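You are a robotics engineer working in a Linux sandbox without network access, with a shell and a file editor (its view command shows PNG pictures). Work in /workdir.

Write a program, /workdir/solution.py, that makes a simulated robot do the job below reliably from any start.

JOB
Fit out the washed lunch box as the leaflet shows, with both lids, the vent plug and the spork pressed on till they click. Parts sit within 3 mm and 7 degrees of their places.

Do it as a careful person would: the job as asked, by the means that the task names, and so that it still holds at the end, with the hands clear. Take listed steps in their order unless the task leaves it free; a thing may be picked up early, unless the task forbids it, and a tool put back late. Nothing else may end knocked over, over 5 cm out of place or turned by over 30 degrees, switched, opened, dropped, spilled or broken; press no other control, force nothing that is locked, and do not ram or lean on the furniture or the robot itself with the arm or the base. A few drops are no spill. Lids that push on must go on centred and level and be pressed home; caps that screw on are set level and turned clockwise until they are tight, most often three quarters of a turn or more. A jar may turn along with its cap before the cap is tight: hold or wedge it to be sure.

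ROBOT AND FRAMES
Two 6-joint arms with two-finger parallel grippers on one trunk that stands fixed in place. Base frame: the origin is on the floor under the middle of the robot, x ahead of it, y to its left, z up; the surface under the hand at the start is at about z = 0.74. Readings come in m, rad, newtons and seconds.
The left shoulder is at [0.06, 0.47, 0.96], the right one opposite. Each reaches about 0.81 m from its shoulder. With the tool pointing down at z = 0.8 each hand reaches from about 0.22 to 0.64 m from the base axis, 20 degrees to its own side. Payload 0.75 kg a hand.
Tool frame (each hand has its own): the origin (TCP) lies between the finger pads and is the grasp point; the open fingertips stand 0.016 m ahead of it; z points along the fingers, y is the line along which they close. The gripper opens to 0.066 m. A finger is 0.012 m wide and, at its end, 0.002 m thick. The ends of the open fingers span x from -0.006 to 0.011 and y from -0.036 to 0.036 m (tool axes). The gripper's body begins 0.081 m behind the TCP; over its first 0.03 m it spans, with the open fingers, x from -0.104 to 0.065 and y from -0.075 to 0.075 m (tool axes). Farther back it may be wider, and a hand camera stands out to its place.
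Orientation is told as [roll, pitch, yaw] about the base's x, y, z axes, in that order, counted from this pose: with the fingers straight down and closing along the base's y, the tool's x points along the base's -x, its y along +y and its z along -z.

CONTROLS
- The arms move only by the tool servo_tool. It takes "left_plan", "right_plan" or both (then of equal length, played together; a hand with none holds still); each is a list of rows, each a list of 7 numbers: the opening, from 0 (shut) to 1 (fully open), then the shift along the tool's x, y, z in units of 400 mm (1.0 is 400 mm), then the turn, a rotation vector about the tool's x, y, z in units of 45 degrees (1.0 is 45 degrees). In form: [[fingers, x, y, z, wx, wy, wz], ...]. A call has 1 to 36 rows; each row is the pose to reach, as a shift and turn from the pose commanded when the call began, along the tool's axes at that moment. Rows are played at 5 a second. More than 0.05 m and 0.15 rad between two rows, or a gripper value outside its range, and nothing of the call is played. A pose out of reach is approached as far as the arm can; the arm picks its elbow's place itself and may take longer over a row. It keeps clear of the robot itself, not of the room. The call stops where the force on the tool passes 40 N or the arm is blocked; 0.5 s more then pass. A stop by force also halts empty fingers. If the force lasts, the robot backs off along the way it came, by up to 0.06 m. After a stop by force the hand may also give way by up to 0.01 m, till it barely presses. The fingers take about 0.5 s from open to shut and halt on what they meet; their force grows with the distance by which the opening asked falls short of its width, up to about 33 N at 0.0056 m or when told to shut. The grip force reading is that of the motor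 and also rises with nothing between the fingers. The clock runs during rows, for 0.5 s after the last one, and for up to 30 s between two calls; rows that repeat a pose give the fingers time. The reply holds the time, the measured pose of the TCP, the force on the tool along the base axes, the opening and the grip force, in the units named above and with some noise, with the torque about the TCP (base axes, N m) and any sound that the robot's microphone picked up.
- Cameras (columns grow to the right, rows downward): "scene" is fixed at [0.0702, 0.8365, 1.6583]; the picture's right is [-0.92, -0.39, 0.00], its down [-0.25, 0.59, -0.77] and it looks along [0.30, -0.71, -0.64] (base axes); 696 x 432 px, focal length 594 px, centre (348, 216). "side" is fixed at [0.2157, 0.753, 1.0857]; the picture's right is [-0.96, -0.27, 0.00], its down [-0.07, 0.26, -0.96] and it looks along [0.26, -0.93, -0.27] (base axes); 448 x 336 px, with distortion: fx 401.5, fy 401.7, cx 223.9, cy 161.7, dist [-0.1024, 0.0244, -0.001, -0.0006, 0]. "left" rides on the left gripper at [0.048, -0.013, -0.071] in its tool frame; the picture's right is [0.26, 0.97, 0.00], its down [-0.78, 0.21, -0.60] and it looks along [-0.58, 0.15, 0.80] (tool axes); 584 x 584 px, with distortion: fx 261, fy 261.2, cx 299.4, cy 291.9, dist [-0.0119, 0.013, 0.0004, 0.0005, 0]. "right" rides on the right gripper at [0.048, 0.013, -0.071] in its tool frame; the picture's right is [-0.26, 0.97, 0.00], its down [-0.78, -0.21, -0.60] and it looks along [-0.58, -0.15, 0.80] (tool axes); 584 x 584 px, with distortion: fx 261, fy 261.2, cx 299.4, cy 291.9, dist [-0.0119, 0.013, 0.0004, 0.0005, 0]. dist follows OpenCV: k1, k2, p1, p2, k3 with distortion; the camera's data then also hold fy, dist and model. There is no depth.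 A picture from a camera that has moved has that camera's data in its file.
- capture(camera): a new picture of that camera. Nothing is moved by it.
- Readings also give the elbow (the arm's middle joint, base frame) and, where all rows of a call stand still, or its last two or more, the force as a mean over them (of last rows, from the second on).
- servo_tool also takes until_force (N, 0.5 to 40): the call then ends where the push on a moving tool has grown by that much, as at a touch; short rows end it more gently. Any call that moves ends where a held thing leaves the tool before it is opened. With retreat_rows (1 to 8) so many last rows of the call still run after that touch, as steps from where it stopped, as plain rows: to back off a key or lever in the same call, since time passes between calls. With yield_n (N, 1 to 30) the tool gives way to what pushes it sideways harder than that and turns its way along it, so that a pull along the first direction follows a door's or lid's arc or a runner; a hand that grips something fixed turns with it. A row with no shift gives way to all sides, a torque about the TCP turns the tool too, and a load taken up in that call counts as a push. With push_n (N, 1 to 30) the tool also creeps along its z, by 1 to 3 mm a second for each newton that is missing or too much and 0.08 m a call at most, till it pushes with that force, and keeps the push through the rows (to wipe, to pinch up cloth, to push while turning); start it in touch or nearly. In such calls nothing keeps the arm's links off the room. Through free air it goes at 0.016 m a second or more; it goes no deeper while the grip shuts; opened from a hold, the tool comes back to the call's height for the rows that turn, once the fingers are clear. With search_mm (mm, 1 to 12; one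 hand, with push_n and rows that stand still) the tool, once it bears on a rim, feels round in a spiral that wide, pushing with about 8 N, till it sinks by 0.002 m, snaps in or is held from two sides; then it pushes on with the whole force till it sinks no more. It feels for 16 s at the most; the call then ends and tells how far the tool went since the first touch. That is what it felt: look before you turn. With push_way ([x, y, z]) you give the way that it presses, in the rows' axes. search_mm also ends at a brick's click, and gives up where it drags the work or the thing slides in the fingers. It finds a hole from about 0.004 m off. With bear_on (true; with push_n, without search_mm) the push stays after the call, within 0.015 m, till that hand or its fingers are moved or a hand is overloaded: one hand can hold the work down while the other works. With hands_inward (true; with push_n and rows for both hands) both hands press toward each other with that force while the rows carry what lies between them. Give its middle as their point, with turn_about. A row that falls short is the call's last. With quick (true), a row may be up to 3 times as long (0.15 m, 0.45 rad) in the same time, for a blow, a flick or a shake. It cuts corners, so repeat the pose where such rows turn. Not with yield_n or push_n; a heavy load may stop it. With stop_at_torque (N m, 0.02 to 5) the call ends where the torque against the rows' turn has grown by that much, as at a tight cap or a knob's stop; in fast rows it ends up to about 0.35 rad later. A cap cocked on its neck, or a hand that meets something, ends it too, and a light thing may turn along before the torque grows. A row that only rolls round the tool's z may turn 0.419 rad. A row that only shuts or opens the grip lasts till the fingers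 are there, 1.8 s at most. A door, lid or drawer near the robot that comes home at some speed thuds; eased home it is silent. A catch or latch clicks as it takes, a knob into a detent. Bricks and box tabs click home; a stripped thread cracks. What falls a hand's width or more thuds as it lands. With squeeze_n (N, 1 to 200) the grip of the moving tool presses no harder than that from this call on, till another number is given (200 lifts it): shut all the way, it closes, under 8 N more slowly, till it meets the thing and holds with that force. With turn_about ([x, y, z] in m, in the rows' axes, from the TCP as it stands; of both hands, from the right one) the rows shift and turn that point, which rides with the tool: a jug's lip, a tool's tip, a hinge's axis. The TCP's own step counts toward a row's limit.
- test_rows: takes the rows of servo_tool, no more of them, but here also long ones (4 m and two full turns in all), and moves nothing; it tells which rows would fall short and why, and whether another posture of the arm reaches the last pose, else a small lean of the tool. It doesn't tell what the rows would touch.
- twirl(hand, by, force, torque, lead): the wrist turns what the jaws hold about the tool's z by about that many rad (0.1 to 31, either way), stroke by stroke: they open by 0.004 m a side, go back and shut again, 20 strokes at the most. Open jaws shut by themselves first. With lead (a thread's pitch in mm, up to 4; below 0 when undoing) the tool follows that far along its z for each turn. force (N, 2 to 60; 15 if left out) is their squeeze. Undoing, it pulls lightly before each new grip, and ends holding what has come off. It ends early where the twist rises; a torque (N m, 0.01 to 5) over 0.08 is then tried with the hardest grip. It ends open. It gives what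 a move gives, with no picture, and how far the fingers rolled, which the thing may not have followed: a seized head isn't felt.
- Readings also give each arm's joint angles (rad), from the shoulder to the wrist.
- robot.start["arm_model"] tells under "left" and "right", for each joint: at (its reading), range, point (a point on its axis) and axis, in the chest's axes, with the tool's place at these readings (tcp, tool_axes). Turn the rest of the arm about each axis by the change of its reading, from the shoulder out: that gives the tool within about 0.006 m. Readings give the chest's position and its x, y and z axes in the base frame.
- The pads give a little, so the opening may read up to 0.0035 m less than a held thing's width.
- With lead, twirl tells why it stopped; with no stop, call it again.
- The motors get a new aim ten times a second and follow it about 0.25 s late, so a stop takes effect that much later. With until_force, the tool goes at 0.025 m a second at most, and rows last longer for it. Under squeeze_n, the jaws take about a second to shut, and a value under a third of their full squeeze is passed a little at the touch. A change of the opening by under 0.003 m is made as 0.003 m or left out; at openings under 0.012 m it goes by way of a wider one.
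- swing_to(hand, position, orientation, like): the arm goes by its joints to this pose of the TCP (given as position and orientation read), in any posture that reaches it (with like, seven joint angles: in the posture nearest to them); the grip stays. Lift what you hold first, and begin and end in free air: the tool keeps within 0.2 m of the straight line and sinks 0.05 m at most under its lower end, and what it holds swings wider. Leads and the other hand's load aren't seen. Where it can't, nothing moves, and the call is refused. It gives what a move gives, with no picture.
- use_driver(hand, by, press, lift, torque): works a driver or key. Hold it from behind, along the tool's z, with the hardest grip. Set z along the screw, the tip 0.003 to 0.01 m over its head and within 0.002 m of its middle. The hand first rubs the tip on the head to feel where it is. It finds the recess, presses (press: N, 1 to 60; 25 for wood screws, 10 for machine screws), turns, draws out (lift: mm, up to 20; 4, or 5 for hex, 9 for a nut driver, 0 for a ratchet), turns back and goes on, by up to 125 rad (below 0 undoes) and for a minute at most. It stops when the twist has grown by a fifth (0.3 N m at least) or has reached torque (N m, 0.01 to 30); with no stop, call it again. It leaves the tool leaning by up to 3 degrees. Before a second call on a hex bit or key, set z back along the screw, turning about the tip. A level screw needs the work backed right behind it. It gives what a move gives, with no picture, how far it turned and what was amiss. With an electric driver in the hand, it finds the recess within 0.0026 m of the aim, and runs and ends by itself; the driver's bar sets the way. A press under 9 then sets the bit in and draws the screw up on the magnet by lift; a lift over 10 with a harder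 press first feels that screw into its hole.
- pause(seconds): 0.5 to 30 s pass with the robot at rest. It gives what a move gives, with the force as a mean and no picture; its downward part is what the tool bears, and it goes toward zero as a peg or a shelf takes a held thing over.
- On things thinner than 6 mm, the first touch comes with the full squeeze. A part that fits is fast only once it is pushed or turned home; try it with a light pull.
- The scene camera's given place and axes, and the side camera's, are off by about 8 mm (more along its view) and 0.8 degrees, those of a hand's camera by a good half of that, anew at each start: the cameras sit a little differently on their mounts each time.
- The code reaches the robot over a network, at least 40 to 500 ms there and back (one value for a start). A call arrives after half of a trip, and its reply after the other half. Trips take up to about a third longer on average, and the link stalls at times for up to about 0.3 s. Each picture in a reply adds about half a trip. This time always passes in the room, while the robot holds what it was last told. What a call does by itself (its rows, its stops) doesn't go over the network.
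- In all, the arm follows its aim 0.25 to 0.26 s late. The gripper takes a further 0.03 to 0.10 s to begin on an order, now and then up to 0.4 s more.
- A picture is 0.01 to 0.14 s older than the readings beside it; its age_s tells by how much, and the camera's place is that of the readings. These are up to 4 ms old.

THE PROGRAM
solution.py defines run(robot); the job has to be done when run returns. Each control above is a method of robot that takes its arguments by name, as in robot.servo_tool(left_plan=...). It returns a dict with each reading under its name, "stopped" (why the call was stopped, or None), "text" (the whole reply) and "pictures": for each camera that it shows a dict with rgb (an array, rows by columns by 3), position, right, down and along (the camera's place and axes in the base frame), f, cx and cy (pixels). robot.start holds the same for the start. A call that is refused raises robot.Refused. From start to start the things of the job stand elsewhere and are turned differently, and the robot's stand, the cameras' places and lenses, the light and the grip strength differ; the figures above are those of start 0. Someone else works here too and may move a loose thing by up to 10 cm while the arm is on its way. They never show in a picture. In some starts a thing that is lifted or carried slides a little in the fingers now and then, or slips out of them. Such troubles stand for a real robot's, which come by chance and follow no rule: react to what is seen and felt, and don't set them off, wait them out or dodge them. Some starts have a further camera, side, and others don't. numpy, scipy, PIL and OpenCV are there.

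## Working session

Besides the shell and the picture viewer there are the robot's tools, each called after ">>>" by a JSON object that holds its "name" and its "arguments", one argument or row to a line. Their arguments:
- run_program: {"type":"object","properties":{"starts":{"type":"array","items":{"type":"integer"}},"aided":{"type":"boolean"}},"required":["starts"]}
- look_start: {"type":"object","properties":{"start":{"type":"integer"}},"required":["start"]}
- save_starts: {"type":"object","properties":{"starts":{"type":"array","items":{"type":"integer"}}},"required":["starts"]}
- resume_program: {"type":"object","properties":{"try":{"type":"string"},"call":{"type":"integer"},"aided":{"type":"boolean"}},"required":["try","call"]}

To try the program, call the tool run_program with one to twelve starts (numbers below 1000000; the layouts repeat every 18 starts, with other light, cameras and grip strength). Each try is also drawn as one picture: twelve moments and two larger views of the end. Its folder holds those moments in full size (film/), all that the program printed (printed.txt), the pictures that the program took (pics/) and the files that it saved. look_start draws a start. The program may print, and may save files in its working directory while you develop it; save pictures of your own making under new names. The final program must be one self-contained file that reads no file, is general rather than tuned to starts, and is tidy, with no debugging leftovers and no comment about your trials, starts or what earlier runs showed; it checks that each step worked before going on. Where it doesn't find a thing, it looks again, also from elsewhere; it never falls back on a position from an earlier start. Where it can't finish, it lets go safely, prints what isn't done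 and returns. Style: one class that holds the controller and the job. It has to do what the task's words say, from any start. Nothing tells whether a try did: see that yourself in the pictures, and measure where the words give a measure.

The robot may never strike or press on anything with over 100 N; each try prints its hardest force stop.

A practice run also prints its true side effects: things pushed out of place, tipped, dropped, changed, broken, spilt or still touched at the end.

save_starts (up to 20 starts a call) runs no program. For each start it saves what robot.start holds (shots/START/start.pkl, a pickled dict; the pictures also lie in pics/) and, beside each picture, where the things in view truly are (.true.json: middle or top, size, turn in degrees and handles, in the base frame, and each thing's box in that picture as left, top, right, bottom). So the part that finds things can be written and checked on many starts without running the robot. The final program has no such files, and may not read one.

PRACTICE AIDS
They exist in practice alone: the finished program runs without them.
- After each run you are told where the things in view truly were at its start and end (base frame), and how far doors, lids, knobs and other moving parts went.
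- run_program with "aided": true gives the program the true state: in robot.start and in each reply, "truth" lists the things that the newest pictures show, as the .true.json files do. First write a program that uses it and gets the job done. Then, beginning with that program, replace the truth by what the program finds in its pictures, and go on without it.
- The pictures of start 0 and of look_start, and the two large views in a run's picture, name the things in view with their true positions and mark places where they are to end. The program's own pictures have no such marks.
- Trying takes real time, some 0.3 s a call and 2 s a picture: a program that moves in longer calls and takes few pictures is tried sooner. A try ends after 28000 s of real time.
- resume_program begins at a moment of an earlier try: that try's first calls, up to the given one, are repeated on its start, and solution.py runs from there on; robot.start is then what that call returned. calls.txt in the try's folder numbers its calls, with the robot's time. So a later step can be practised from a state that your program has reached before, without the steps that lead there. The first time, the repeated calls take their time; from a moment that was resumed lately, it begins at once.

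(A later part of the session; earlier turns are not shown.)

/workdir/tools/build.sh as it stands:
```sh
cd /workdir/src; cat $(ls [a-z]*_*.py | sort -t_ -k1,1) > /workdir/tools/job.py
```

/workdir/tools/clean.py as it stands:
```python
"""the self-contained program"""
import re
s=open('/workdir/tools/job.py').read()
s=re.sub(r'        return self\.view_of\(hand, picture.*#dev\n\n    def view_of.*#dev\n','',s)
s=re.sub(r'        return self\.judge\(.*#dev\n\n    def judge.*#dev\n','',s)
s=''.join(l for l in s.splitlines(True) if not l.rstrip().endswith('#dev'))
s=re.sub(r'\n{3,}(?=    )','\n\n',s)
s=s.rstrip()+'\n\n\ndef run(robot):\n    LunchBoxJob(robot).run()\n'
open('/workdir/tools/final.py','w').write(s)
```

```bash
cd /workdir/tools; sh build.sh; python clean.py; wc final.py; sed -n 1,420p final.py
```

```text
  2051  13857 115236 final.py
"""Fit out the lunch box as its leaflet shows.

Poses are 4 x 4 matrices in metres. The shapes of the things are given in millimetres, in frames
at the middle of their undersides. The hand cameras fit these shapes to the pictures; the same
fits tell how far the arms truly are from their readings.
"""
from copy import copy
from types import SimpleNamespace

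import cv2
import numpy as np
from numpy.linalg import inv, norm
from scipy.optimize import least_squares
from scipy.spatial.distance import cdist

MM = 0.001
DEG = np.pi / 180
TABLE = 0.74
FALLEN = 25 * DEG       # a part that leans more has fallen over
HANDS = ("left", "right")

# ---------------------------------------------------------------- geometry


def turn(vector):
    """Rotation matrices of rotation vectors."""
    vector = np.asarray(vector, float)
    angle = norm(vector, axis=-1)[..., None, None]
    cross = np.cross(np.eye(3), vector[..., None, :])
    return (np.eye(3) + np.sinc(angle / np.pi) * cross
            + 0.5 * np.sinc(angle / (2 * np.pi)) ** 2 * cross @ cross)


def turn_of(matrix):
    """Rotation vector of a rotation by less than half a turn."""
    axis = 0.5 * (matrix[[2, 0, 1], [1, 2, 0]] - matrix[[1, 2, 0], [2, 0, 1]])
    return axis / np.sinc(np.arctan2(norm(axis), 0.5 * (np.trace(matrix) - 1)) / np.pi)


def about(axis, angle):
    """Rotation about the x (0), y (1) or z (2) axis."""
    return turn(np.multiply.outer(angle, np.eye(3)[axis]))


def frame(rotation=np.eye(3), position=(0, 0, 0)):
    shape = np.broadcast_shapes(np.shape(rotation)[:-2], np.shape(position)[:-1])
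    pose = np.zeros(shape + (4, 4))
    pose[..., :3, :3], pose[..., :3, 3], pose[..., 3, 3] = rotation, position, 1
    return pose


def level(x, y, z=TABLE, yaw=0.0):
    return frame(about(2, yaw), np.stack(np.broadcast_arrays(x, y, z), -1))


def nudge(step):
    """Pose of a shift and a rotation vector."""
    return frame(turn(step[3:]), step[:3])


def step_of(pose):
    return np.r_[pose[:3, 3], turn_of(pose[:3, :3])]


def raised(pose, height):
    return frame(position=(0, 0, height)) @ pose


def apply(pose, points):
    return points @ np.swapaxes(pose[..., :3, :3], -1, -2) + pose[..., None, :3, 3]


def yaw_of(pose):
    return np.arctan2(pose[..., 1, 0], pose[..., 0, 0])


def lean_of(pose):
    return np.arccos(np.clip(pose[..., 2, 2], -1, 1))


def flatten(pose, z=None):
    return level(pose[0, 3], pose[1, 3], pose[2, 3] if z is None else z, yaw_of(pose))


def wrap(angle):
    return (angle + np.pi) % (2 * np.pi) - np.pi


def ramp(value, low, high):
    return np.clip((value - low) / (high - low), 0, 1)


# ---------------------------------------------------------------- arms

SHOULDER = {"left": np.array([0.06, 0.47, 0.96]), "right": np.array([0.06, -0.47, 0.96])}
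UPPER_ARM, UPPER_BEND, FOREARM, WRIST_TO_TOOL = np.hypot(0.3, 0.06), np.arctan2(0.06, 0.3), 0.3, 0.1997
JOINT_LOW = np.array([-1.6, -1.1, 0.42, -1.7, 0.25, -2.75])
JOINT_HIGH = np.array([1.6, 1.195, 3.0, 1.7, 2.1, 2.75])
STIFFNESS = np.array([80.0, 390, 320, 45, 105, 50])
CORRECTION = np.array([4, 0.01, 0.01, 5, 6, 10]) / 1000
DOWN = np.diag([-1.0, 1, -1])
FULL_OPENING = 0.066
PAD = np.array([0.0034, 0, 0.016])      # middle of the fingertips in the tool frame


def tool_pose(hand, joints):
    """Waist, shoulder, elbow, forearm roll, wrist pitch and tool roll to the tool's pose."""
    q = np.moveaxis(joints, -1, 0)
    waist = about(2, q[0])
    forearm = waist @ about(1, q[1] + q[2])
    tool = forearm @ about(2, q[3]) @ about(1, q[4]) @ about(2, q[5])
    upper = waist @ about(1, q[1] + UPPER_BEND)
    return frame(tool, SHOULDER[hand] + UPPER_ARM * upper[..., 2] + FOREARM * forearm[..., 2]
                 + WRIST_TO_TOOL * tool[..., 2])


def joints_of(hand, pose):
    """Inverse of tool_pose; out of reach the elbow comes out nearly straight."""
    x, y, z = np.moveaxis(pose[..., :3, 3] - WRIST_TO_TOOL * pose[..., :3, 2] - SHOULDER[hand], -1, 0)
    bend = (x * x + y * y + z * z - UPPER_ARM ** 2 - FOREARM ** 2) / (2 * UPPER_ARM * FOREARM)
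    waist, elbow = np.arctan2(y, x), np.arccos(np.clip(bend, -1, 0.98))
    shoulder = (np.arctan2(np.hypot(x, y), z)
                - np.arctan2(FOREARM * np.sin(elbow), UPPER_ARM + FOREARM * np.cos(elbow)))
    wrist = about(1, -shoulder - elbow) @ about(2, -waist) @ pose[..., :3, :3]
    return np.stack([waist, shoulder - UPPER_BEND, elbow + UPPER_BEND,
                     np.arctan2(wrist[..., 1, 2], wrist[..., 0, 2]), lean_of(wrist),
                     np.arctan2(wrist[..., 2, 1], -wrist[..., 2, 0])], -1)


def jacobian(hand, joints, point):
    """Shift of a point of the tool, and its turn, by each joint."""
    pose, moved = tool_pose(hand, joints), tool_pose(hand, joints + 1e-6 * np.eye(6))
    return np.array([np.r_[(each - pose)[:3] @ np.r_[point, 1], turn_of(each[:3, :3] @ pose[:3, :3].T)]
                     for each in moved]).T / 1e-6


def pointing(yaw, lean=0.0, toward=0.0):
    """Tool down and turned by yaw, with the fingertips then leant toward an azimuth."""
    return about(2, toward) @ about(1, -lean) @ about(2, yaw - toward) @ DOWN


def finger(opening, side, part):
    """Corners of a finger's tapered end, or of its root, in the tool frame."""
    sections = {"end": ((16, -1.6, 8.3, 0, 1.8), (-24, -15.4, 16.6, 3.6, 18.4)),
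                "shank": ((-24, -15.4, 16.6, 1, 18.4), (-45, -21, 22, 1, 26)),
                "root": ((-33, 10, 19, 0, 21), (-40, 10, 25, 0, 23), (-47, -21, 28, 0, 26),
                         (-62, -21, 28, 0, 34))}[part]
    return np.array([(x * MM, side * (opening / 2 + y * MM), z * MM) for z, x0, x1, y0, y1 in sections
                     for x in (x0, x1) for y in (y0, y1)])


def grid(x, y, z):
    return np.stack(np.meshgrid(x, y, z), -1).reshape(-1, 3) * MM


GRIPPER_BODY = np.vstack([grid(np.linspace(-104, 65, 10), np.linspace(-75, 75, 9), -81),
                          grid((45, 65), (-30, -10, 10, 30), -60), grid((-104, 65), (-75, 0, 75), (-111, -135))])


def gripper(opening):
    """Points on the gripper's underside, too close for a wall to pass between them, and how much room each needs."""
    points = np.concatenate([np.linspace(*finger(opening, side, part).reshape(2, 4, 3), count)
                             for side in (-1, 1) for part, count in (("end", 14), ("shank", 7))])
    points = np.linspace(points[..., :2, :], points[..., 2:, :], 3).reshape(-1, 3)
    return np.vstack([points, GRIPPER_BODY]), np.r_[np.zeros(len(points)), np.full(len(GRIPPER_BODY), 0.008)]


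def gap_between(giver, taker):
    """How far two grippers at these poses stay apart when one passes a divider to the other."""
    (first, first_room), (second, second_room) = gripper(0.044), gripper(0.034)
    return (cdist(apply(giver, first), apply(taker, second)) - first_room[:, None] - second_room).min()


# ---------------------------------------------------------------- shapes

# hue, its tolerance (degrees), and the saturations between which a pixel comes to count
COLOURS = {"teal": (180, 18, 0.1, 0.5), "pale teal": (176, 26, 0.09, 0.2),
           "green": (72, 16, 0.4, 0.6), "yellow": (44, 7.5, 0.55, 0.7),
           "blue": (215, 14, 0.25, 0.45), "red": (5, 9, 0.35, 0.55),
           "orange": (24, 9, 0.5, 0.66), "wood": (31, 9, 0.25, 0.4), "pink": (343, 12, 0.17, 0.32)}


def circle(radius, z, x=0, y=0):
    angle = np.linspace(0, 2 * np.pi, 40, endpoint=False)
    return np.c_[x + radius * np.cos(angle), y + radius * np.sin(angle), np.full(40, z)] * MM


def rounded(half_x, half_y, radius, z, x=0, y=0):
    angle = (np.arange(4)[:, None] + np.linspace(0, 1, 5)).ravel() * np.pi / 2
    corner = np.repeat([(1, 1), (-1, 1), (-1, -1), (1, -1)], 5, 0) * (half_x - radius, half_y - radius)
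    return np.c_[corner + radius * np.c_[np.cos(angle), np.sin(angle)] + (x, y), np.full(20, z)] * MM


def pillow(half_x, half_y, radius, low, high, x=0):
    """A block with all its edges rounded."""
    return np.vstack([rounded(half_x - radius * (1 - c), half_y - radius * (1 - c), radius * c, z, x)
                      for c, s in ((1, 0), (0.87, 0.5), (0.5, 0.87), (0.02, 1))
                      for z in (low + radius * (1 - s), high - radius * (1 - s))])


def block(x, y, z):
    """Corners of a block from its ranges."""
    return np.array([(a, b, c) for a in x for b in y for c in z], float) * MM


def lump(colour, *points):
    """A convex piece, seen by its outline."""
    return SimpleNamespace(colour=colour, points=np.vstack(points), inner=False, facing=1, opens=0)


def inlay(colour, *points):
    """A convex piece that is seen within the thing's outline."""
    return SimpleNamespace(colour=colour, points=np.vstack(points), inner=True, facing=1, opens=0)


def hole(colour, *points, opens=0):
    """An opening, seen by the colour round it; a cup's shows only from the way along z that it opens."""
    return SimpleNamespace(colour=colour, points=np.vstack(points), inner=True, facing=-1, opens=opens)


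def shape(pieces, solids, symmetry, glass=(), fallen=None):
    """Solids are blocks that hide and obstruct, glass only obstructs; symmetry is the least turn
    that changes nothing. A thing may show other pieces when it has fallen over."""
    bounds = np.array([(solid.min(0), solid.max(0)) for solid in (*solids, *glass)])
    turns = frame(about(2, np.arange(0, 360, symmetry or 15) * DEG))
    return SimpleNamespace(pieces=pieces, fallen=fallen or pieces, solids=bounds, opaque=bounds[:len(solids)],
                           symmetry=symmetry, turns=turns, size=bounds[:, 1].max(0) - bounds[:, 0].min(0))


def divider(colour, half, *ribs):
    plate = block((-half, half), (-1.5, 1.5), (0, 36))
    tab = np.vstack([block((-17, 17), (-1.5, 1.5), (36,)), block((-13, 13), (-1.5, 1.5), (48,))])
    return shape([lump(colour, piece) for piece in (plate, tab, *ribs)], [plate, tab, *ribs],
                 360 if ribs else 180)


SHAPES = {
    "box": shape(
        [lump("teal", rounded(93, 59, 9.8, 60), rounded(93, 59, 9.5, 4.8)),
         hole("teal", circle(23.2, 11.8, 49, -29), circle(23.2, 4, 49, -29))],
        [block((-93, 93), y, (0, 60)) for y in ((-59, -56.5), (56.5, 59))]
        + [block(x, (-59, 59), (0, 60)) for x in ((-93, -90.5), (90.5, 93))]
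        + [block((2, 14), y, (0, 45)) for y in ((-57, -50), (50, 57))] + [block((84, 91), (-6, 6), (0, 45))], 360),
    "pot": shape([lump("white", circle(19, 40)), hole("white", circle(16, 40))],
                 [block((-19, 19), (-19, 19), (0, 40))], 0,
                 fallen=[lump("bright", circle(19, 0), circle(19, 40)), hole("bright", circle(16, 40), opens=1)]),
    "pot lid": shape([lump("red", circle(22.5, 0), circle(22.5, 12))],
                     [block((-21, 21), (-21, 21), (0, 12))], 0,
                     fallen=[lump("red", circle(22.5, 0), circle(22.5, 12)), hole("bright", circle(19.7, 0), opens=-1)]),
    "long divider": divider("green", 55.5, block((-4.5, 4.5), (-7.5, -1.5), (0, 36))),
    "short divider": divider("yellow", 39.5),
    "ice pack": shape([lump("blue", pillow(21, 47, 4, 0, 22))], [block((-21, 21), (-47, 47), (0, 22))], 180),
    "lid": shape(
        [lump("teal", rounded(36, 6.9, 3.5, 11.5), pillow(36, 6.9, 3.7, 26, 34)),
         lump("teal", circle(10, 10, 0, 36), circle(10, 18.4, 0, 36))]
        + [lump("teal", block((x - 4.9, x + 4.9), (-36 + 7.6 * side, -36 + 10 * side), (10, 16.2)))
           for x in (-48, 8) for side in (-1, 1)]
        + [lump("teal", block((71.2 * side, 74 * side), (-43, -29), (10, 16))) for side in (-1, 1)]
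        + [lump("pale teal", block((-80, 80), (51.1 * side, 55.6 * side), (5.8,))) for side in (-1, 1)]
        + [lump("pale teal", block((85.1 * side, 89.6 * side), (-46, 46), (5.8,))) for side in (-1, 1)],
        [block((-36, 36), (-7, 7), (10, 34)), block((-7, 7), (29, 43), (10, 18))], 360,
        glass=[block((-95, 95), (-61, 61), (6, 10))]),
    "plug": shape([lump("pink", circle(10, 8.7), circle(10, 20)), lump("pink", circle(3.5, 0), circle(5.5, 2), circle(5.5, 9))],
                  [block((-10, 10), (-10, 10), (9, 20))], 0),
    "spork": shape(
        [lump("orange", pillow(48.3, 6.4, 3.1, 4.8, 11.5, -21.7)),
         lump("orange", *(block((x,), (-y, y), z) for x, y, z in (
             (24.3, 6.5, (0, 7.3)), (38, 14.6, (1,)), (51, 15.9, (3.5,)), (70, 12.2, (2.5,)))))],
        [block((-70, 25), (-6.4, 6.4), (5, 11)), block((25, 70), (-16, 16), (0, 6))], 360),
    "rack": shape([lump("wood", block((-62, 62), (-45, 45), (0, 10)))],
                  [block((-62, 62), (-45, 45), (0, 10))], 180,
                  glass=[block((x - 9, x + 9), (y - 8, y + 8), (10, 30)) for x in (-30, 30) for y in (-22, 22)]),
}
RING_TOP = [inlay("grey", circle(23.2, 11.8, 49, -29)), hole("grey", circle(20.9, 11.8, 49, -29))]
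VEILED_BOX = [lump("tint", SHAPES["box"].pieces[0].points)]


def pieces_of(name, pose):
    return SHAPES[name].fallen if lean_of(pose) > FALLEN else SHAPES[name].pieces


def pinches(*spots, most=45):
    """Tool poses that pinch a thing at (x, y, z), closing across a yaw, with every lean up to the most."""
    leans = np.arange(-most, most + 1, 5) * DEG
    return np.concatenate([frame(pointing(yaw * DEG, leans, yaw * DEG), np.array(spot) * MM)
                           for *spot, yaw in spots]) @ frame(position=(0, 0, 0.003) - PAD)


def handling(width, gap, release, *spots, most=45):
    """How wide a thing is at its grips, and how much wider the fingers open to take it and to let it go."""
    return SimpleNamespace(width=width * MM, gap=gap * MM, release=release * MM, sink=0,
                           grips=pinches(*spots, most=most))


def by_the_edges(*places):
    """Grips across the height of a divider that lies on either face, at these places along it.
    The fingers sink on till they touch what it lies on."""
    how = handling(36, 12, 8, (0, 0, 3, 0), (0, 0, 3, 180), most=35)
    how.sink = 6 * MM
    how.grips = np.concatenate([frame(about(0, face * DEG), np.array((side * x, 0, 18)) * MM) @ how.grips
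                                for x in places for side in (-1, 1) for face in (-90, 90)])
    return how


HANDLING = {
    "box": handling(2.5, 16, 9, *((x, y, 44, yaw) for x in (-40, -16, 34) for y in (-57.8, 57.8) for yaw in (0, 180)),
                    *((x, y, 44, yaw) for x, y in ((-91.8, 0), (91.8, 26)) for yaw in (-90, 90))),
    "pot": handling(38, 16, 8, (0, 0, 26, 0)),
    "pot lid": handling(45, 14, 8, (0, 0, 5.5, 0)),
    "long divider": handling(9, 16, 8, (0, -3, 27, 0), (0, -3, 27, 180)),
    "short divider": handling(3, 16, 9, (0, 0, 35, 0)),
    "ice pack": handling(42, 14, 5, (0, 0, 12, 90)),
    "lid": handling(14, 16, 10, (0, 0, 18, 0), (0, 0, 18, 180)),
    "plug": handling(20, 16, 8, (0, 0, 14, 0)),
    "spork": handling(13, 14, 8, (-14, 0, 6.5, 0), (-14, 0, 6.5, 180)),
}
# for the parts that can fall over
RIGHTING = {"long divider": by_the_edges(30, 44), "short divider": by_the_edges(28),
            "pot": handling(38, 16, 8, (0, 0, 20, 90), most=145),
            "pot lid": handling(45, 14, 8, (0, 0, 6, 90), most=180),
            "plug": handling(20, 16, 8, (0, 0, 13, 90), most=145)}


def resting(name, tilt):
    """A part tipped about its x axis, with its middle over the origin and its lowest point at that height."""
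    corners = apply(frame(about(0, tilt)), np.vstack([piece.points for piece in SHAPES[name].fallen]))
    return frame(about(0, tilt), (0, -(corners[:, 1].max() + corners[:, 1].min()) / 2, -corners[:, 2].min()))


def seat(host, x, y, z, yaw, stops, within, skew=0, drop=0, clicks=False):
    """A part's place in its host; the heights above it at which it is lined up, and under which it
    has entered. A part as long as its gap passes the rim skewed. One for whose grip there is no room
    is let go in its guides, and drops."""
    return SimpleNamespace(host=host, pose=level(x * MM, y * MM, z * MM, yaw * DEG), stops=np.array(stops) * MM,
                           within=within * MM, skew=skew * DEG, drop=drop * MM, clicks=clicks)


def presses(x, top, every):
    """Tool poses, every so many degrees round, whose fingertips first touch a part's top at x."""
    tools = pinches(*((x, 0, top, yaw) for yaw in range(90, 450, every)))
    return tools @ frame(position=np.outer(np.sign(tools[:, 2, 0].round(3)), (5 * MM, 0, 0)) - (0, 0, 3 * MM))


# in the leaflet's order
SEATS = {
    "pot": seat("box", 49, -29, 4, 0, (66, 16), 6.5),
    "pot lid": seat("pot", 0, 0, 32, 0, (35, 16), 4, clicks=True),
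    "long divider": seat("box", 8, 0, 4, 90, (64, 51), 18, skew=16, drop=9),
    "short divider": seat("box", 50, 0, 4, 0, (64, 52), 22, skew=20, drop=13),
    "ice pack": seat("box", -43, 0, 4, 0, (66, 18), 4),
    "lid": seat("box", 0, 0, 54.5, 0, (45, 14), 4, clicks=True),
    "plug": seat("lid", 0, 36, 10, 0, (30, 14), 7.2, clicks=True),
    "spork": seat("lid", 0, -36, 10, 0, (30, 15), 6.5, clicks=True),
}
PRESSING = {name: presses(x, top, every) for name, x, top, every in (
    ("pot lid", 0, 12, 30), ("long divider", 0, 48, 180), ("short divider", 0, 48, 180),
    ("lid", 0, 34, 30), ("plug", 0, 20, 30), ("spork", -14, 11.5, 90))}
DIVIDERS = ("long divider", "short divider")
SMALL_PARTS = ("pot", "pot lid", "ice pack", "plug")
TIPPY_PARTS = (*DIVIDERS, "plug")       # they may fall over whenever they are let go
BULKY_PARTS = ("ice pack", "lid")       # over their places they hide the box, so it is first looked at from aside
VAGUE_PARTS = ("pot lid", "spork")      # in the hand, some of their outline fits badly even when they have not slid
ROW_UNITS = np.array([0.4] * 3 + [np.pi / 4] * 3)
MOUNT_SPREAD = np.array([3 * MM, 3 * MM, 7 * MM, 0.4 * DEG, 0.4 * DEG, 0.4 * DEG])
MOUNT_FLOOR = np.array([0.3 * MM, 0.3 * MM, 0.4 * MM, 0.12 * DEG, 0.12 * DEG, 0.12 * DEG])
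ERROR_SPREAD = np.r_[np.array([1.2, 0.4, 0.4, 4, 2.5, 0.8]) * DEG, 6 * MM, 6 * MM, 4 * MM, MOUNT_SPREAD]
SIGHTING_FLOOR = np.array([0.4 * MM, 0.4 * MM, 0.4 * MM, 0.15 * DEG, 0.15 * DEG, 0.15 * DEG])
STANDING = np.array([10 * MM, 10 * MM, 0.7 * MM, 0.3 * DEG, 0.3 * DEG, 10 * DEG])
LOOSE = np.array([20 * MM, 20 * MM, 20 * MM, 5 * DEG, 5 * DEG, 10 * DEG])

FEET = {"long divider": (0.01,), "short divider": (0.01,), "spork": (0.012, 0)}
WORKSPACE = np.array([(0.2, -0.62), (0.74, 0.48)])
LEFT_BOUND = 0.38       # beyond it stand things that do not belong to the job
CALIBRATION_VIEWS = ((0, 10, 0.2), (-80, 20, 0.2), (-140, 10, 0.24), (140, 25, 0.24), (70, 10, 0.2), (0, 35, 0.22))
LOW_VIEWS = np.array([frame(pointing(yaw, 40 * DEG, yaw), about(2, yaw) @ (-back, 0, height))
                      for yaw in np.arange(0, 360, 20) * DEG for back, height in ((0.03, 0.045), (0.06, 0.08))])
SAFE_HEIGHT = 0.9
UPRIGHT = np.eye(3)
MEETINGS = np.array([frame(about(2, yaw * DEG) @ about(0, tilt * DEG), (x, y, 0.92))
                     for x in (0.28, 0.34, 0.4) for y in (-0.06, 0, 0.06)
                     for yaw in range(0, 360, 15) for tilt in (-54, -45, -36, 36, 45, 54)])
STAND_EDGE = np.array([0.185, 0.865])       # x and z of the upper front edge
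LEAFLET_WIDTH, LEAFLET_SLOPE = 0.42, 0.4
PARKED = {hand: frame(pointing(0), (0.36, SHOULDER[hand][1], 1.02)) for hand in HANDS}
LIFT = 0.03
MOVED = 0.012       # two sightings of a thing that lies still are closer than this
ROOM = {"rack": 0.012, "lid": 0.012, "long divider": 0.012, "short divider": 0.012}
BLEEDING = 0.3
UNMOVED = np.array([1.5 * MM, 1.5 * MM, 0.7 * MM, 0.3 * DEG, 0.3 * DEG, 1 * DEG])
IN_HAND = np.array([0.4 * MM, 0.3 * MM, 0.3 * MM, 0.3 * DEG, 0.3 * DEG, 0.3 * DEG])
GUIDED = np.array([0.7 * MM, 0.4 * MM, 1.0 * MM, 0.7 * DEG, 1.5 * DEG, 0.3 * DEG])
SEATED = np.array([1.5 * MM, 1.5 * MM, 0.5 * MM, 0.2 * DEG, 0.2 * DEG, 2 * DEG])
PICKED = np.array([1.2 * MM, 0.6 * MM, 0.8 * MM, 0.6 * DEG, 0.7 * DEG, 0.7 * DEG])
SLIPPED = np.array([1.0 * MM, 0.3 * MM, 1.0 * MM, 0.1 * DEG, 0.7 * DEG, 0.1 * DEG])
PASSED = np.array([2 * MM, 2 * MM, 2 * MM, 0.4 * DEG, 0.4 * DEG, 0.4 * DEG])

class LunchBoxJob:
    def __init__(self, robot):
        self.robot = robot
        self.reading = robot.start
        self.arms = {hand: self.new_arm(hand) for hand in HANDS}
        self.where = {}             # last known poses of the loose things
        self.lying = {}             # how they rest: their poses over a level frame on the table
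        self.fitted = {}            # poses of the fitted parts in the box
        self.shaken = set()         # things that may have fallen over
        self.handling = dict(HANDLING)
        self.sightings = []         # poses of the box in the hand cameras, for the calibration
        self.snaps = 0              # clicks heard so far
        self.pushes = dict.fromkeys(SEATS, 0)       # how often each part was pressed since it was put in
        self.clicked = set()        # parts that were heard to click home
        self.done = []              # parts that were seen to sit in their places
        self.mishaps = []           # poses of the tools at setbacks
        self.mapped, self.maps = None, {}       # the picture last searched for colours, and its colour maps
        self.leaflet = self.table_edge = self.rack_home = None

    def new_arm(self, hand):
        """Errors are 6 joint offsets, a shift of the shoulder and 6 of the camera's mount."""
        pose = self.read_pose(hand)
        return SimpleNamespace(
            aim=joints_of(hand, pose), adrift=True, goal=pose, opening=self.reading[hand + "_width"],
```

```bash
cd /workdir/tools; sed -n 420,880p final.py
```

```text
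            aim=joints_of(hand, pose), adrift=True, goal=pose, opening=self.reading[hand + "_width"],
            held=None, grip=None, source=None, in_view=0,
            mount=inv(pose) @ self.picture_pose(self.robot.start["pictures"][hand]),
            cast=np.ones(3, np.float32), errors=np.zeros(15), mount_seen=np.zeros(6), mount_weight=np.diag(1 / MOUNT_SPREAD))

    # ------------------------------------------------------------ readings and true poses

    def read_pose(self, hand):
        roll, pitch, yaw = self.reading[hand + "_orientation"]
        return frame(about(2, yaw) @ about(1, pitch) @ about(0, roll) @ DOWN, self.reading[hand + "_position"])

    @staticmethod
    def picture_pose(picture):
        u, _, v = np.linalg.svd(np.stack([picture["right"], picture["down"], picture["along"]], 1))
        return frame(u @ v, picture["position"])

    def true_pose(self, hand, joints, errors=None):
        errors = self.arms[hand].errors if errors is None else errors
        return frame(position=errors[6:9]) @ tool_pose(hand, joints + errors[:6])

    def joints_for(self, hand, pose):
        """The joint readings at which the tool truly has this pose."""
        errors = self.arms[hand].errors
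        return joints_of(hand, frame(position=-errors[6:9]) @ pose) - errors[:6]

    def joints(self, hand):
        return joints_of(hand, self.read_pose(hand))

    def tool(self, hand):
        return self.true_pose(hand, self.joints(hand))

    def camera(self, view):
        arm = self.arms[view.hand]
        return self.true_pose(view.hand, view.joints) @ arm.mount @ nudge(arm.errors[9:])

    def slack(self, hand, pose):
        """How far the joints stay from their limits; negative out of reach."""
        joints = self.joints_for(hand, pose)
        return np.minimum(joints - JOINT_LOW, JOINT_HIGH - joints).min(-1)

    # ------------------------------------------------------------ motion

    def play(self, hand, path, opening=None, **options):
        """Command a list of joint positions; tells whether it ran to its end."""
        arm = self.arms[hand]
        arm.opening = arm.opening if opening is None else opening
        for first in range(0, len(path), 36):
            batch = np.array(path[first:first + 36])
            rows = [[min(arm.opening / FULL_OPENING, 1.0), *(step_of(step) / ROW_UNITS).tolist()]
                    for step in inv(tool_pose(hand, arm.aim)) @ tool_pose(hand, batch)]
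            self.reading = self.robot.servo_tool(**{hand + "_plan": rows}, **options)
            self.snaps += self.reading["text"].count("snap")
            arm.aim = batch[-1]
            if self.reading["stopped"]:
                for each in HANDS:
                    self.lose_aim(each)
                if arm.held and "left the tool" in self.reading["stopped"]:
                    raise RuntimeError(f"the {arm.held} slipped out of the fingers")
                return False
            if "out of reach" in self.reading["text"]:
                self.lose_aim(hand)
                return False
        return True

    def lose_aim(self, hand):
        """After a stop of either hand, or a row that fell short, the commanded pose can only be guessed."""
        arm, now = self.arms[hand], self.joints(hand)
        arm.aim, arm.goal, arm.adrift = now - self.lag(hand, now, 0), self.tool(hand), True

    def anchor(self, hand):
        """Make sure of the commanded pose by an absolute move to it."""
        aim = tool_pose(hand, self.arms[hand].aim)
        tilt = aim[:3, :3] @ DOWN
        orientation = [np.arctan2(tilt[2, 1], tilt[2, 2]), -np.arcsin(tilt[2, 0]), yaw_of(tilt)]
        self.reading = self.robot.swing_to(hand=hand, position=aim[:3, 3].tolist(),
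                                           orientation=[float(angle) for angle in orientation])
        self.arms[hand].adrift = False

    def follow(self, hand, waypoints, stride=0.04, **options):
        """Go through joint positions in rows that are short enough, and come to rest."""
        path = [self.arms[hand].aim]
        for waypoint in waypoints:
            line = tool_pose(hand, np.linspace(path[-1], waypoint, 9))
            steps = np.array([step_of(step) for step in inv(line[:-1]) @ line[1:]])
            rows = 8 * max(norm(steps[:, :3], axis=1).max() / stride, norm(steps[:, 3:], axis=1).max() / 0.135)
            path += list(np.linspace(path[-1], waypoint, int(rows) + 2)[1:])
        return self.play(hand, path[1:] + path[-1:], **options)

    @staticmethod
    def lag(hand, joints, direction):
        """How far the joints trail their aims when they move this way; most where they lift the arm."""
        lever = norm(tool_pose(hand, joints)[:2, 3] - SHOULDER[hand][:2])
        return (np.array([0, 0.003 + 0.035 * lever, 0.008, 0, 0.002, 0])
                - np.sign(direction) * np.array([0.002, 0.005 + 0.019 * lever, 0.005, 0.002, 0.002, 0.002]))

    def move(self, hand, *goals):
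        """Go by the joints through free air."""
        arm, waypoints = self.arms[hand], []
        last = self.joints(hand)
        lag = np.clip(last - arm.aim, self.lag(hand, last, 1), self.lag(hand, last, -1))
        for goal in goals:
            joints = self.joints_for(hand, goal)
            lag = lag + ramp(abs(joints - last), 0.002, 0.008) * (self.lag(hand, joints, joints - last) - lag)
            waypoints.append(joints - lag)
            last = joints
        arm.goal = goals[-1]
        if not self.follow(hand, waypoints) or norm(self.miss(hand)[:3]) > 0.045:
            self.lose_aim(hand)
            raise RuntimeError(f"the {hand} arm was held up on its way")
        if arm.adrift:
            self.anchor(hand)

    def rise(self, hand, height, steer=0, axes=UPRIGHT):
        """Go straight up or down the last of the axes from where the tool is, taking up the joints' play first."""
        arm, now, tool = self.arms[hand], self.joints(hand), self.tool(hand)
        heights = np.linspace(0, height, 2 + int(abs(height) / 0.012))
        path = self.joints_for(hand, frame(position=np.outer(heights, axes[:, 2])) @ tool)
        way = np.sign(path[-1] - path[0]) * (abs(path[-1] - path[0]) > 0.002)
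        play = way * np.maximum(way * (now - self.lag(hand, now, way) - arm.aim) - 0.002, 0)
        return self.follow(hand, arm.aim + steer + play + path[int(abs(play).max() < 0.005):] - path[0])

    def relax(self, hand):
        """Stop pushing, and stay."""
        arm, now = self.arms[hand], self.joints(hand)
        arm.goal = self.tool(hand)
        self.follow(hand, [now - self.lag(hand, now, 0)])

    def working_point(self, hand):
        """The middle of the held thing's underside, or else of the fingertips, in the tool frame."""
        arm = self.arms[hand]
        return inv(arm.grip)[:3, 3] if arm.held else PAD

    def miss(self, hand, axes=UPRIGHT):
        """Shift of the working point and turn that would bring the tool to its goal, in these axes."""
        goal, tool = self.arms[hand].goal, self.tool(hand)
        shift = (goal - tool)[:3] @ np.r_[self.working_point(hand), 1]
        return np.r_[shift @ axes, turn_of(goal[:3, :3] @ tool[:3, :3].T) @ axes]

    def steering(self, hand, axes):
        """The step of the waist and the wrist, which have little play, that brings the tool over its goal."""
        weights = 1 / np.array([0.2 * MM, 0.2 * MM, np.inf, 0.8 * DEG, 0.8 * DEG, 0.2 * DEG])
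        slopes = weights[:, None] * np.kron(np.eye(2), axes.T) @ jacobian(hand, self.joints(hand), self.working_point(hand))
        miss = self.miss(hand, axes)
        step = np.linalg.solve(slopes.T @ slopes + np.diag(CORRECTION ** -2), slopes.T @ (weights * miss))
        return np.clip(step, -0.025, 0.025) * (0.6 + 0.4 * ramp(norm(miss[:2]), 1.5 * MM, 4 * MM))

    def lower(self, hand, goal, tolerance, stride=0.015, axes=UPRIGHT):
        """Come down the last of the axes onto a goal, steering on the way; false if the tool is held up."""
        arm, resting, behind = self.arms[hand], False, 0.0
        arm.goal, free = goal, min(self.reading[hand + "_wrist_force"] @ axes[:, 2], 3)
        for _ in range(40):
            miss = self.miss(hand, axes)
            height, off = -miss[2], max(norm(miss[:2]), 0.1 * abs(miss[5])) / tolerance
            if height > 0.002 and off < 1.3 + height / 0.006:
                step = min(stride, max(height - 0.006, 0.003), height - 0.0005)
                if not self.rise(hand, -step, self.steering(hand, axes), axes):
                    return False
                short, force = step - height - self.miss(hand, axes)[2], self.reading[hand + "_wrist_force"] @ axes[:, 2]
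                resting, behind = False, max(0.0, 0.8 * behind + short)
                if behind > 0.008 or (behind > 0.0025 and force > free + 4):
                    return False
                free = force if behind < 0.001 else free
            elif off > 1:
                now, step = self.joints(hand), self.steering(hand, axes)
                step[1:3] = 0 if resting else (now - self.lag(hand, now, 0) - arm.aim)[1:3]
                self.follow(hand, [arm.aim + step])
                resting, tolerance = True, 1.08 * tolerance
            else:
                break
        return True

    def approach(self, hand, goal, tolerance, stride=0.015):
        """Get over a goal through free air, and come down onto it."""
        self.arms[hand].goal = goal
        miss = self.miss(hand)
        if norm(miss[:2]) > 0.005 or norm(miss[3:]) > 2.5 * DEG or miss[2] > 0.003:
            self.move(hand, self.within_reach(hand, raised(goal, max(0.01, -miss[2]))))
        return self.lower(hand, goal, tolerance, stride)

    def set_opening(self, hand, opening, **options):
        self.play(hand, [self.arms[hand].aim] * 2, opening, **options)
        return self.reading[hand + "_width"]

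    # ------------------------------------------------------------ pictures

    def look(self, hand):
        """A white-balanced picture of the hand's camera, with the fingers masked."""
        picture = self.robot.capture(camera=hand)["pictures"][hand]
        opening = self.reading[hand + "_width"]
        image = picture["rgb"].astype(np.float32)
        grey = image[::4, ::4].reshape(-1, 3)
        grey = grey[(np.ptp(grey, axis=1) < 0.25 * grey.max(1)) & (grey.min(1) > 40) & (grey.max(1) < 230)]
        if len(grey) > 2500:
            self.arms[hand].cast = np.median(grey / grey.mean(1, keepdims=True), 0)
        image = cv2.GaussianBlur(image / self.arms[hand].cast, (0, 0), 0.7)
        view = SimpleNamespace(
            hand=hand, image=image, hsv=cv2.cvtColor(image, cv2.COLOR_RGB2HSV), opening=opening,
            joints=self.joints(hand),
            focal=np.array([picture["f"], picture.get("fy", picture["f"])]),
            centre=np.array([picture["cx"], picture["cy"]]) - 0.5, distortion=picture.get("dist", np.zeros(5)))
        self.mask_fingers(view)
        return view

    def mask_fingers(self, view):
        arm = self.arms[view.hand]
        seen_from = inv(arm.mount @ nudge(arm.errors[9:]))
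        fingers = [apply(seen_from, finger(view.opening, side, part))
                   for side in (-1, 1) for part in ("end", "shank", "root")]
        view.fingers = cv2.dilate(self.paint(view, fingers), np.ones((7, 7), np.uint8))

    @staticmethod
    def project(view, points):
        """Pixels of points in the camera's frame."""
        x, y = np.moveaxis(points[..., :2] / np.maximum(points[..., 2:], 0.004), -1, 0)
        k1, k2, p1, p2, k3 = view.distortion
        square = np.minimum(x * x + y * y, 3)
        radial = 1 + square * (k1 + square * (k2 + square * k3))
        return view.centre + view.focal * np.stack([x * radial + 2 * p1 * x * y + p2 * (square + 2 * x * x),
                                                    y * radial + 2 * p2 * x * y + p1 * (square + 2 * y * y)], -1)

    def ground(self, view, pixels, height):
        """Where the rays of these pixels meet a level plane."""
        camera = self.camera(view)
        rays = np.c_[(pixels - view.centre) / view.focal, np.ones(len(pixels))]
        for _ in range(2):
            rays[:, :2] += (pixels - self.project(view, rays)) / view.focal
        rays = rays @ camera[:3, :3].T
        return camera[:3, 3] + rays * ((height - camera[2, 3]) / np.minimum(rays[:, 2:], -0.05))

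    def paint(self, view, lumps):
        """Mask of convex point sets in the camera's frame."""
        mask = np.zeros(view.image.shape[:2], np.uint8)
        for points in lumps:
            corners = np.round(8 * self.project(view, points)).astype(np.int32)
            cv2.fillConvexPoly(mask, cv2.convexHull(corners), 1, shift=3)
        return mask

    @staticmethod
    def sample(image, pixels):
        pixels = pixels.astype(np.float32).reshape(len(pixels), -1, 2)
        return cv2.remap(image, pixels, None, cv2.INTER_LINEAR, borderMode=cv2.BORDER_REPLICATE)

    def colour_map(self, view, colour, lenient=False):
        """How well each pixel has this colour, from 0 to 1; lenient takes in shaded and blurred pixels."""
        if view is not self.mapped:
            self.mapped, self.maps = view, {}
        if (colour, lenient) not in self.maps:
            hue, saturation, value = cv2.split(view.hsv)
            if colour == "white":
                around = cv2.morphologyEx(value, cv2.MORPH_OPEN, np.ones((13, 13), np.uint8))
                match = ramp(saturation, 0.33, 0.23) * (1 if lenient else ramp(value / (around + 5), 1.1, 1.4))
            elif colour == "bright":
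                around = cv2.medianBlur(np.uint8(np.minimum(value, 255)), 201)
                match = ramp(saturation, 0.33, 0.23) * ramp(value / (around + 5.0), 1.15, 1.5)
            else:
                middle, tolerance, pale, full = COLOURS[colour]
                more, less = (12, 0.7) if lenient else (0, 1)
                match = (ramp(abs((hue - middle + 180) % 360 - 180) - more, 1.3 * tolerance, 0.7 * tolerance)
                         * ramp(saturation, less * pale, less * full) * ramp(saturation * value, 4, 9))
            self.maps[colour, lenient] = match.astype(np.float32)
        return self.maps[colour, lenient]

    # ------------------------------------------------------------ fitting shapes to pictures

    def outline(self, view, points, seen_from):
        """Points every few pixels along a convex piece's outline, their pixels and outward normals."""
        local = apply(seen_from, points)
        hull = cv2.convexHull(np.float32(1000 * local[:, :2] / np.maximum(local[:, 2:], 0.004)), returnPoints=False)
        corners = points[np.r_[hull[:, 0], hull[0]]]
        length = norm(np.diff(np.clip(self.project(view, apply(seen_from, corners)), -600, 1200), axis=0), axis=1)
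        marks = np.r_[0, np.cumsum(length)]
        along = np.arange(1.5, marks[-1], 3.0)
        index = np.searchsorted(marks, along) - 1
        edge = corners[index + 1] - corners[index]
        spots = corners[index] + edge * ((along - marks[index]) / length[index])[:, None]
        pixels = self.project(view, apply(seen_from, spots))
        tangent = self.project(view, apply(seen_from, spots + 0.01 * edge)) - pixels
        normals = tangent[:, ::-1] * (1, -1) / (norm(tangent, axis=1, keepdims=True) + 1e-12)
        inside = ((pixels > 5) & (pixels < np.array(view.image.shape[1::-1]) - 6)).all(1)
        inside &= apply(seen_from, spots)[:, 2] > 0.01
        return spots[inside], pixels[inside], normals[inside]

    def scene(self):
        """Poses of all things, the held ones too."""
        held = {arm.held: self.tool(hand) @ inv(arm.grip) for hand, arm in self.arms.items() if arm.held}
        things = {**self.where, **held}
        return {**things, **{name: things["box"] @ pose for name, pose in self.fitted.items()}}

    @staticmethod
    def hidden(eye, points, scene):
        """Which points lie behind a solid; a solid does not hide its own surface."""
        behind = np.zeros(len(points), bool)
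        for name, pose in scene.items():
            low, high = SHAPES[name].opaque[:, None, 0] - MM, SHAPES[name].opaque[:, None, 1] + MM
            start, ends = apply(inv(pose), eye[None]), apply(inv(pose), points)
            near, far = (low - start) / (ends - start + 1e-12), (high - start) / (ends - start + 1e-12)
            enters, leaves = np.minimum(near, far).max(-1), np.maximum(near, far).min(-1)
            behind |= ((enters < leaves) & (leaves > 0) & (leaves < 1)).any(0)
        return behind

    def find_edges(self, view, pixels, normals, colour, reach):
        """How far along each normal the colour ends, to a fraction of a pixel; nan where it does not."""
        steps = np.arange(-reach - 3, reach + 3.1, 0.5)
        line = pixels[:, None] + normals[:, None] * steps[:, None]
        profile, offsets, rows = self.sample(view.image, line), steps[6:-6], np.arange(len(pixels))
        closeness = np.exp(-0.5 * (offsets / reach) ** 2)

        def drop(values):
            return values[:, 4:-8] - values[:, 8:-4]

        if colour in COLOURS:
            match = sum(self.sample(self.colour_map(view, colour, lenient), line) for lenient in (False, True))
            score, least = (match[:, 1:-11] + match[:, 3:-9] - match[:, 9:-3] - match[:, 11:-1]) / 2, 0.35
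            best = np.argmax(score * closeness, 1)
            contrast = profile[rows, best + 1] - profile[rows, best + 11]
            slope = drop(np.einsum("nkc,nc->nk", profile, contrast - contrast.mean(1, keepdims=True)))
        else:
            shade = profile.mean(-1) + 15
            slope, least = -drop(shade) / shade[:, 6:-6], 0.06
            if colour in ("white", "bright"):
                slope = np.max([-slope, 0.6 * slope, -drop(self.sample(view.hsv[..., 1].copy(), line))], 0)
            elif colour == "grey":
                slope, least = drop(profile[..., 0]) / (profile[:, 6:-6, 0] + 8), 0.12
            elif colour == "tint":
                slope, least = drop(profile @ (-1, 0.5, 0.5) / shade), 0.012
            score, best = slope, np.argmax(slope * closeness, 1)
        peak = np.argmax(np.where(abs(offsets - offsets[best, None]) < 1.6, slope, -np.inf), 1)
        peak = np.clip(peak, 1, len(offsets) - 2)
        before, top, after = (slope[rows, peak + k] for k in (-1, 0, 1))
        offset = offsets[peak] + 0.5 * np.clip(0.5 * (before - after) / np.minimum(before - 2 * top + after, -1e-9), -1, 1)
        return np.where(score[rows, best] > least, offset, np.nan)

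    def match(self, view, pieces, pose, reach, scene):
        """Visible outline points of the pieces, the edges found for them, their normals and pieces.
        A thing of the scene that has no pose is the one that is being fitted; it can hide its inner pieces."""
        camera = self.camera(view)
        seen_from, found = inv(camera) @ pose, [np.zeros((0, 8))]
        lumps = [apply(seen_from, piece.points) for piece in pieces if not piece.inner]
        body = self.paint(view, lumps).astype(np.float32)
        for number, piece in enumerate(pieces):
            spots, pixels, normals = self.outline(view, piece.points, seen_from)
            sight = inv(seen_from)[:3, 3] - piece.points.mean(0)
            if not piece.colour or not len(spots) or (piece.opens and piece.opens * sight[2] < 0.25 * norm(sight)):
                continue
            screens = {name: pose if own is None else own for name, own in scene.items() if own is not None or piece.inner}
            clear = ~self.hidden(camera[:3, 3], apply(pose, spots), screens)
            if piece.colour != "dark":
                clear &= self.sample(view.fingers, pixels)[:, 0] == 0
            if not piece.inner:
                clear &= self.sample(body, pixels + 2.5 * normals)[:, 0] < 0.5
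            spots, pixels, normals = spots[clear], pixels[clear], normals[clear] * piece.facing
            if len(spots):
                edges = pixels + normals * self.find_edges(view, pixels, normals, piece.colour, reach)[:, None]
                found.append(np.c_[spots, edges, normals, np.full(len(spots), number)])
        return np.split(np.vstack(found), [3, 5, 7], axis=1)

    def fit_pieces(self, view, pieces, pose, spread, scene, pivot=None, reaches=(8, 4, 2.5, 2.5)):
        """Refine a pose on the picture's edges. Spread is how far it may be off along and about the
        pivot's axes; a seventh unknown is how far the colour bleeds over the outline. Support is the
        share of the visible outline that agrees with the result."""
        pivot = flatten(pose) if pivot is None else pivot
        seen_from, inner = inv(self.camera(view)) @ pivot, inv(pivot) @ pose
        step, spread = np.zeros(7), np.r_[spread, BLEEDING]
        for reach in reaches:
            spots, edges, normals, numbers = self.match(view, pieces, pivot @ nudge(step[:6]) @ inner, reach, scene)
            for _ in range(4):
                steps = step + 1e-6 * np.eye(8, 7, -1)
                trials = np.array([seen_from @ nudge(each[:6]) @ inner for each in steps])
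                misses = ((self.project(view, apply(trials, spots)) - edges) * normals).sum(-1) + steps[:, 6:]
                miss, slopes = np.nan_to_num(misses[0], nan=99), np.nan_to_num(misses[1:] - misses[0]) / 1e-6
                weight = 1 / (1 + (miss / max(0.7, reach / 3)) ** 2) ** 2
                weight /= 0.25 * max(1, weight.sum() / 60)
                information = slopes * weight @ slopes.T + np.diag(spread ** -2)
                step = step - np.linalg.solve(information, slopes @ (weight * miss) + step / spread ** 2)
                step[6] = np.clip(step[6], -2.5 * BLEEDING, 2.5 * BLEEDING)
        count, covariance = int((abs(miss) < 1.1).sum()), inv(information)[:6, :6]
        fit = SimpleNamespace(pose=pivot @ nudge(step[:6]) @ inner, covariance=covariance,
                              doubt=np.sqrt(np.diag(covariance)), count=count, support=count / (len(miss) + 2),
                              step=step[:6])
        fit.merit = count * fit.support - 0.25 * np.sum((step / spread) ** 2)
        return fit

    def fit(self, view, name, pose, spread=STANDING, **options):
        """Fit a thing's shape. The ring in the box is fitted by its top while the pot is brought to it,
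        as its wall then mirrors the floor, and is left out once the pot stands in it."""
        pieces = pieces_of(name, pose)
        if name == "box" and (self.fitted or self.arms[view.hand].held == "pot"):
            pieces = pieces[:1] + ([] if self.fitted else RING_TOP)
        return self.fit_pieces(view, pieces, pose, spread, {**self.scene(), name: None}, **options)

    def slide_over(self, view, name, pose, radius):
        """Shift a thing's silhouette over the picture; returns the best score and pose."""
        seen_from, pieces = inv(self.camera(view)) @ pose, pieces_of(name, pose)
        colour = pieces[0].colour
        lumps = [apply(seen_from, piece.points) for piece in pieces if not piece.inner and piece.colour == colour]
        body = self.paint(view, lumps)
        x, y, width, height = cv2.boundingRect(cv2.dilate(body, np.ones((9, 9), np.uint8)))
        if body.sum() < 30:
            return 0, pose
        holes = [apply(seen_from, piece.points) for piece in pieces if piece.inner and not piece.opens]
        body = (body & ~self.paint(view, holes))[y:y + height, x:x + width]
        template = (1.7 * body - 0.7 * cv2.dilate(body, np.ones((7, 7), np.uint8))).astype(np.float32)
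        centre = pieces[0].points.mean(0, keepdims=True)
        middle = apply(seen_from, centre)
        pad = int(np.clip(radius * view.focal[0] / max(middle[0, 2], 0.03), 3, 80))
        evidence = np.pad((2 * ramp(self.colour_map(view, colour), 0.1, 0.6) - 1) * (1 - view.fingers), pad)
        scores = cv2.matchTemplate(evidence[y:y + height + 2 * pad, x:x + width + 2 * pad], template, cv2.TM_CCORR)
        _, score, _, corner = cv2.minMaxLoc(scores)
        pixel = self.project(view, middle)
        start, end = self.ground(view, np.vstack([pixel, pixel + np.array(corner) - pad]), apply(pose, centre)[0, 2])
        return score / abs(template).sum(), frame(position=end - start) @ pose

    def search(self, view, name, pose, radius, yaws=(0,), spread=STANDING):
        """Fit a thing that may be off by this radius and by these turns."""
        guesses = [self.slide_over(view, name, pose @ frame(about(2, yaw)), radius) for yaw in yaws]
        best = self.slide_over(view, name, max(guesses, key=lambda guess: guess[0])[1], radius / 3)[1]
        return max((self.fit(view, name, guess, spread) for guess in (pose, best)), key=lambda fit: fit.merit)

    # ------------------------------------------------------------ calibration

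    def calibrate_camera(self, views):
        """Tell where the camera sits on its mount from the outlines of the open fingers."""
        arm, opening = self.arms[views[0].hand], views[0].opening
        view = SimpleNamespace(**{**vars(views[0]), "image": np.mean([view.image for view in views], 0)})
        ends = [lump("dark", finger(opening, side, "end")) for side in (-1, 1)]
        shanks = [lump(None, finger(opening, side, "shank")) for side in (-1, 1)]
        seen_from, camera = inv(arm.mount), self.camera(view)
        spots, _, normals = map(np.vstack, zip(*(self.outline(view, end.points, seen_from) for end in ends)))
        spots, normals = spots[spots[:, 2] > -0.018][::2], normals[spots[:, 2] > -0.018][::2]
        shifts = np.mgrid[-8:9, -8:9, -18:19:2].reshape(3, -1).T * MM
        pixels, shade = self.project(view, apply(seen_from, spots) - shifts[:, None]), view.image.mean(-1)
        contrast = self.sample(shade, pixels + 2.5 * normals) - self.sample(shade, pixels - 2.5 * normals)
        tool = camera @ frame(position=-shifts[np.clip(contrast, -20, 20).mean(1).argmax()]) @ seen_from
        fit = self.fit_pieces(view, ends + shanks, tool, MOUNT_SPREAD, {}, pivot=camera, reaches=(4, 3, 2.5))
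        if fit.support > 0.55:
            arm.mount_weight = np.linalg.cholesky(inv(fit.covariance + np.diag(MOUNT_FLOOR ** 2))).T
            arm.mount_seen = arm.errors[9:] = step_of(seen_from @ inv(fit.pose) @ camera)
        for view in views:
            self.mask_fingers(view)

    def note_box(self, view, fit):
        """Keep a good sighting of the box on the table for the calibration."""
        if fit.support > 0.6 and fit.count > 80:
            self.sightings.append(SimpleNamespace(
                hand=view.hand, joints=view.joints, box=inv(self.camera(view)) @ fit.pose,
                doubt=np.hypot(2 * fit.doubt, SIGHTING_FLOOR)))

    def calibrate(self):
        """Find the arms' errors: in every sighting the box stands level on the table, and from one
        sighting to the next it stays where it is, unless somebody has moved it."""
        seen = self.sightings
        if not seen:
            return
        joints, boxes, doubt = (np.array([getattr(s, key) for s in seen]) for key in ("joints", "box", "doubt"))
        link_doubt = np.hypot(doubt[1:], doubt[:-1])[:, [0, 1, 5]]

        def misses(scaled):
            poses, priors = np.zeros_like(boxes), []
            for hand, errors in zip(HANDS, scaled.reshape(2, -1) * ERROR_SPREAD):
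                arm, own = self.arms[hand], np.array([s.hand == hand for s in seen])
                poses[own] = self.true_pose(hand, joints[own], errors) @ arm.mount @ nudge(errors[9:]) @ boxes[own]
```

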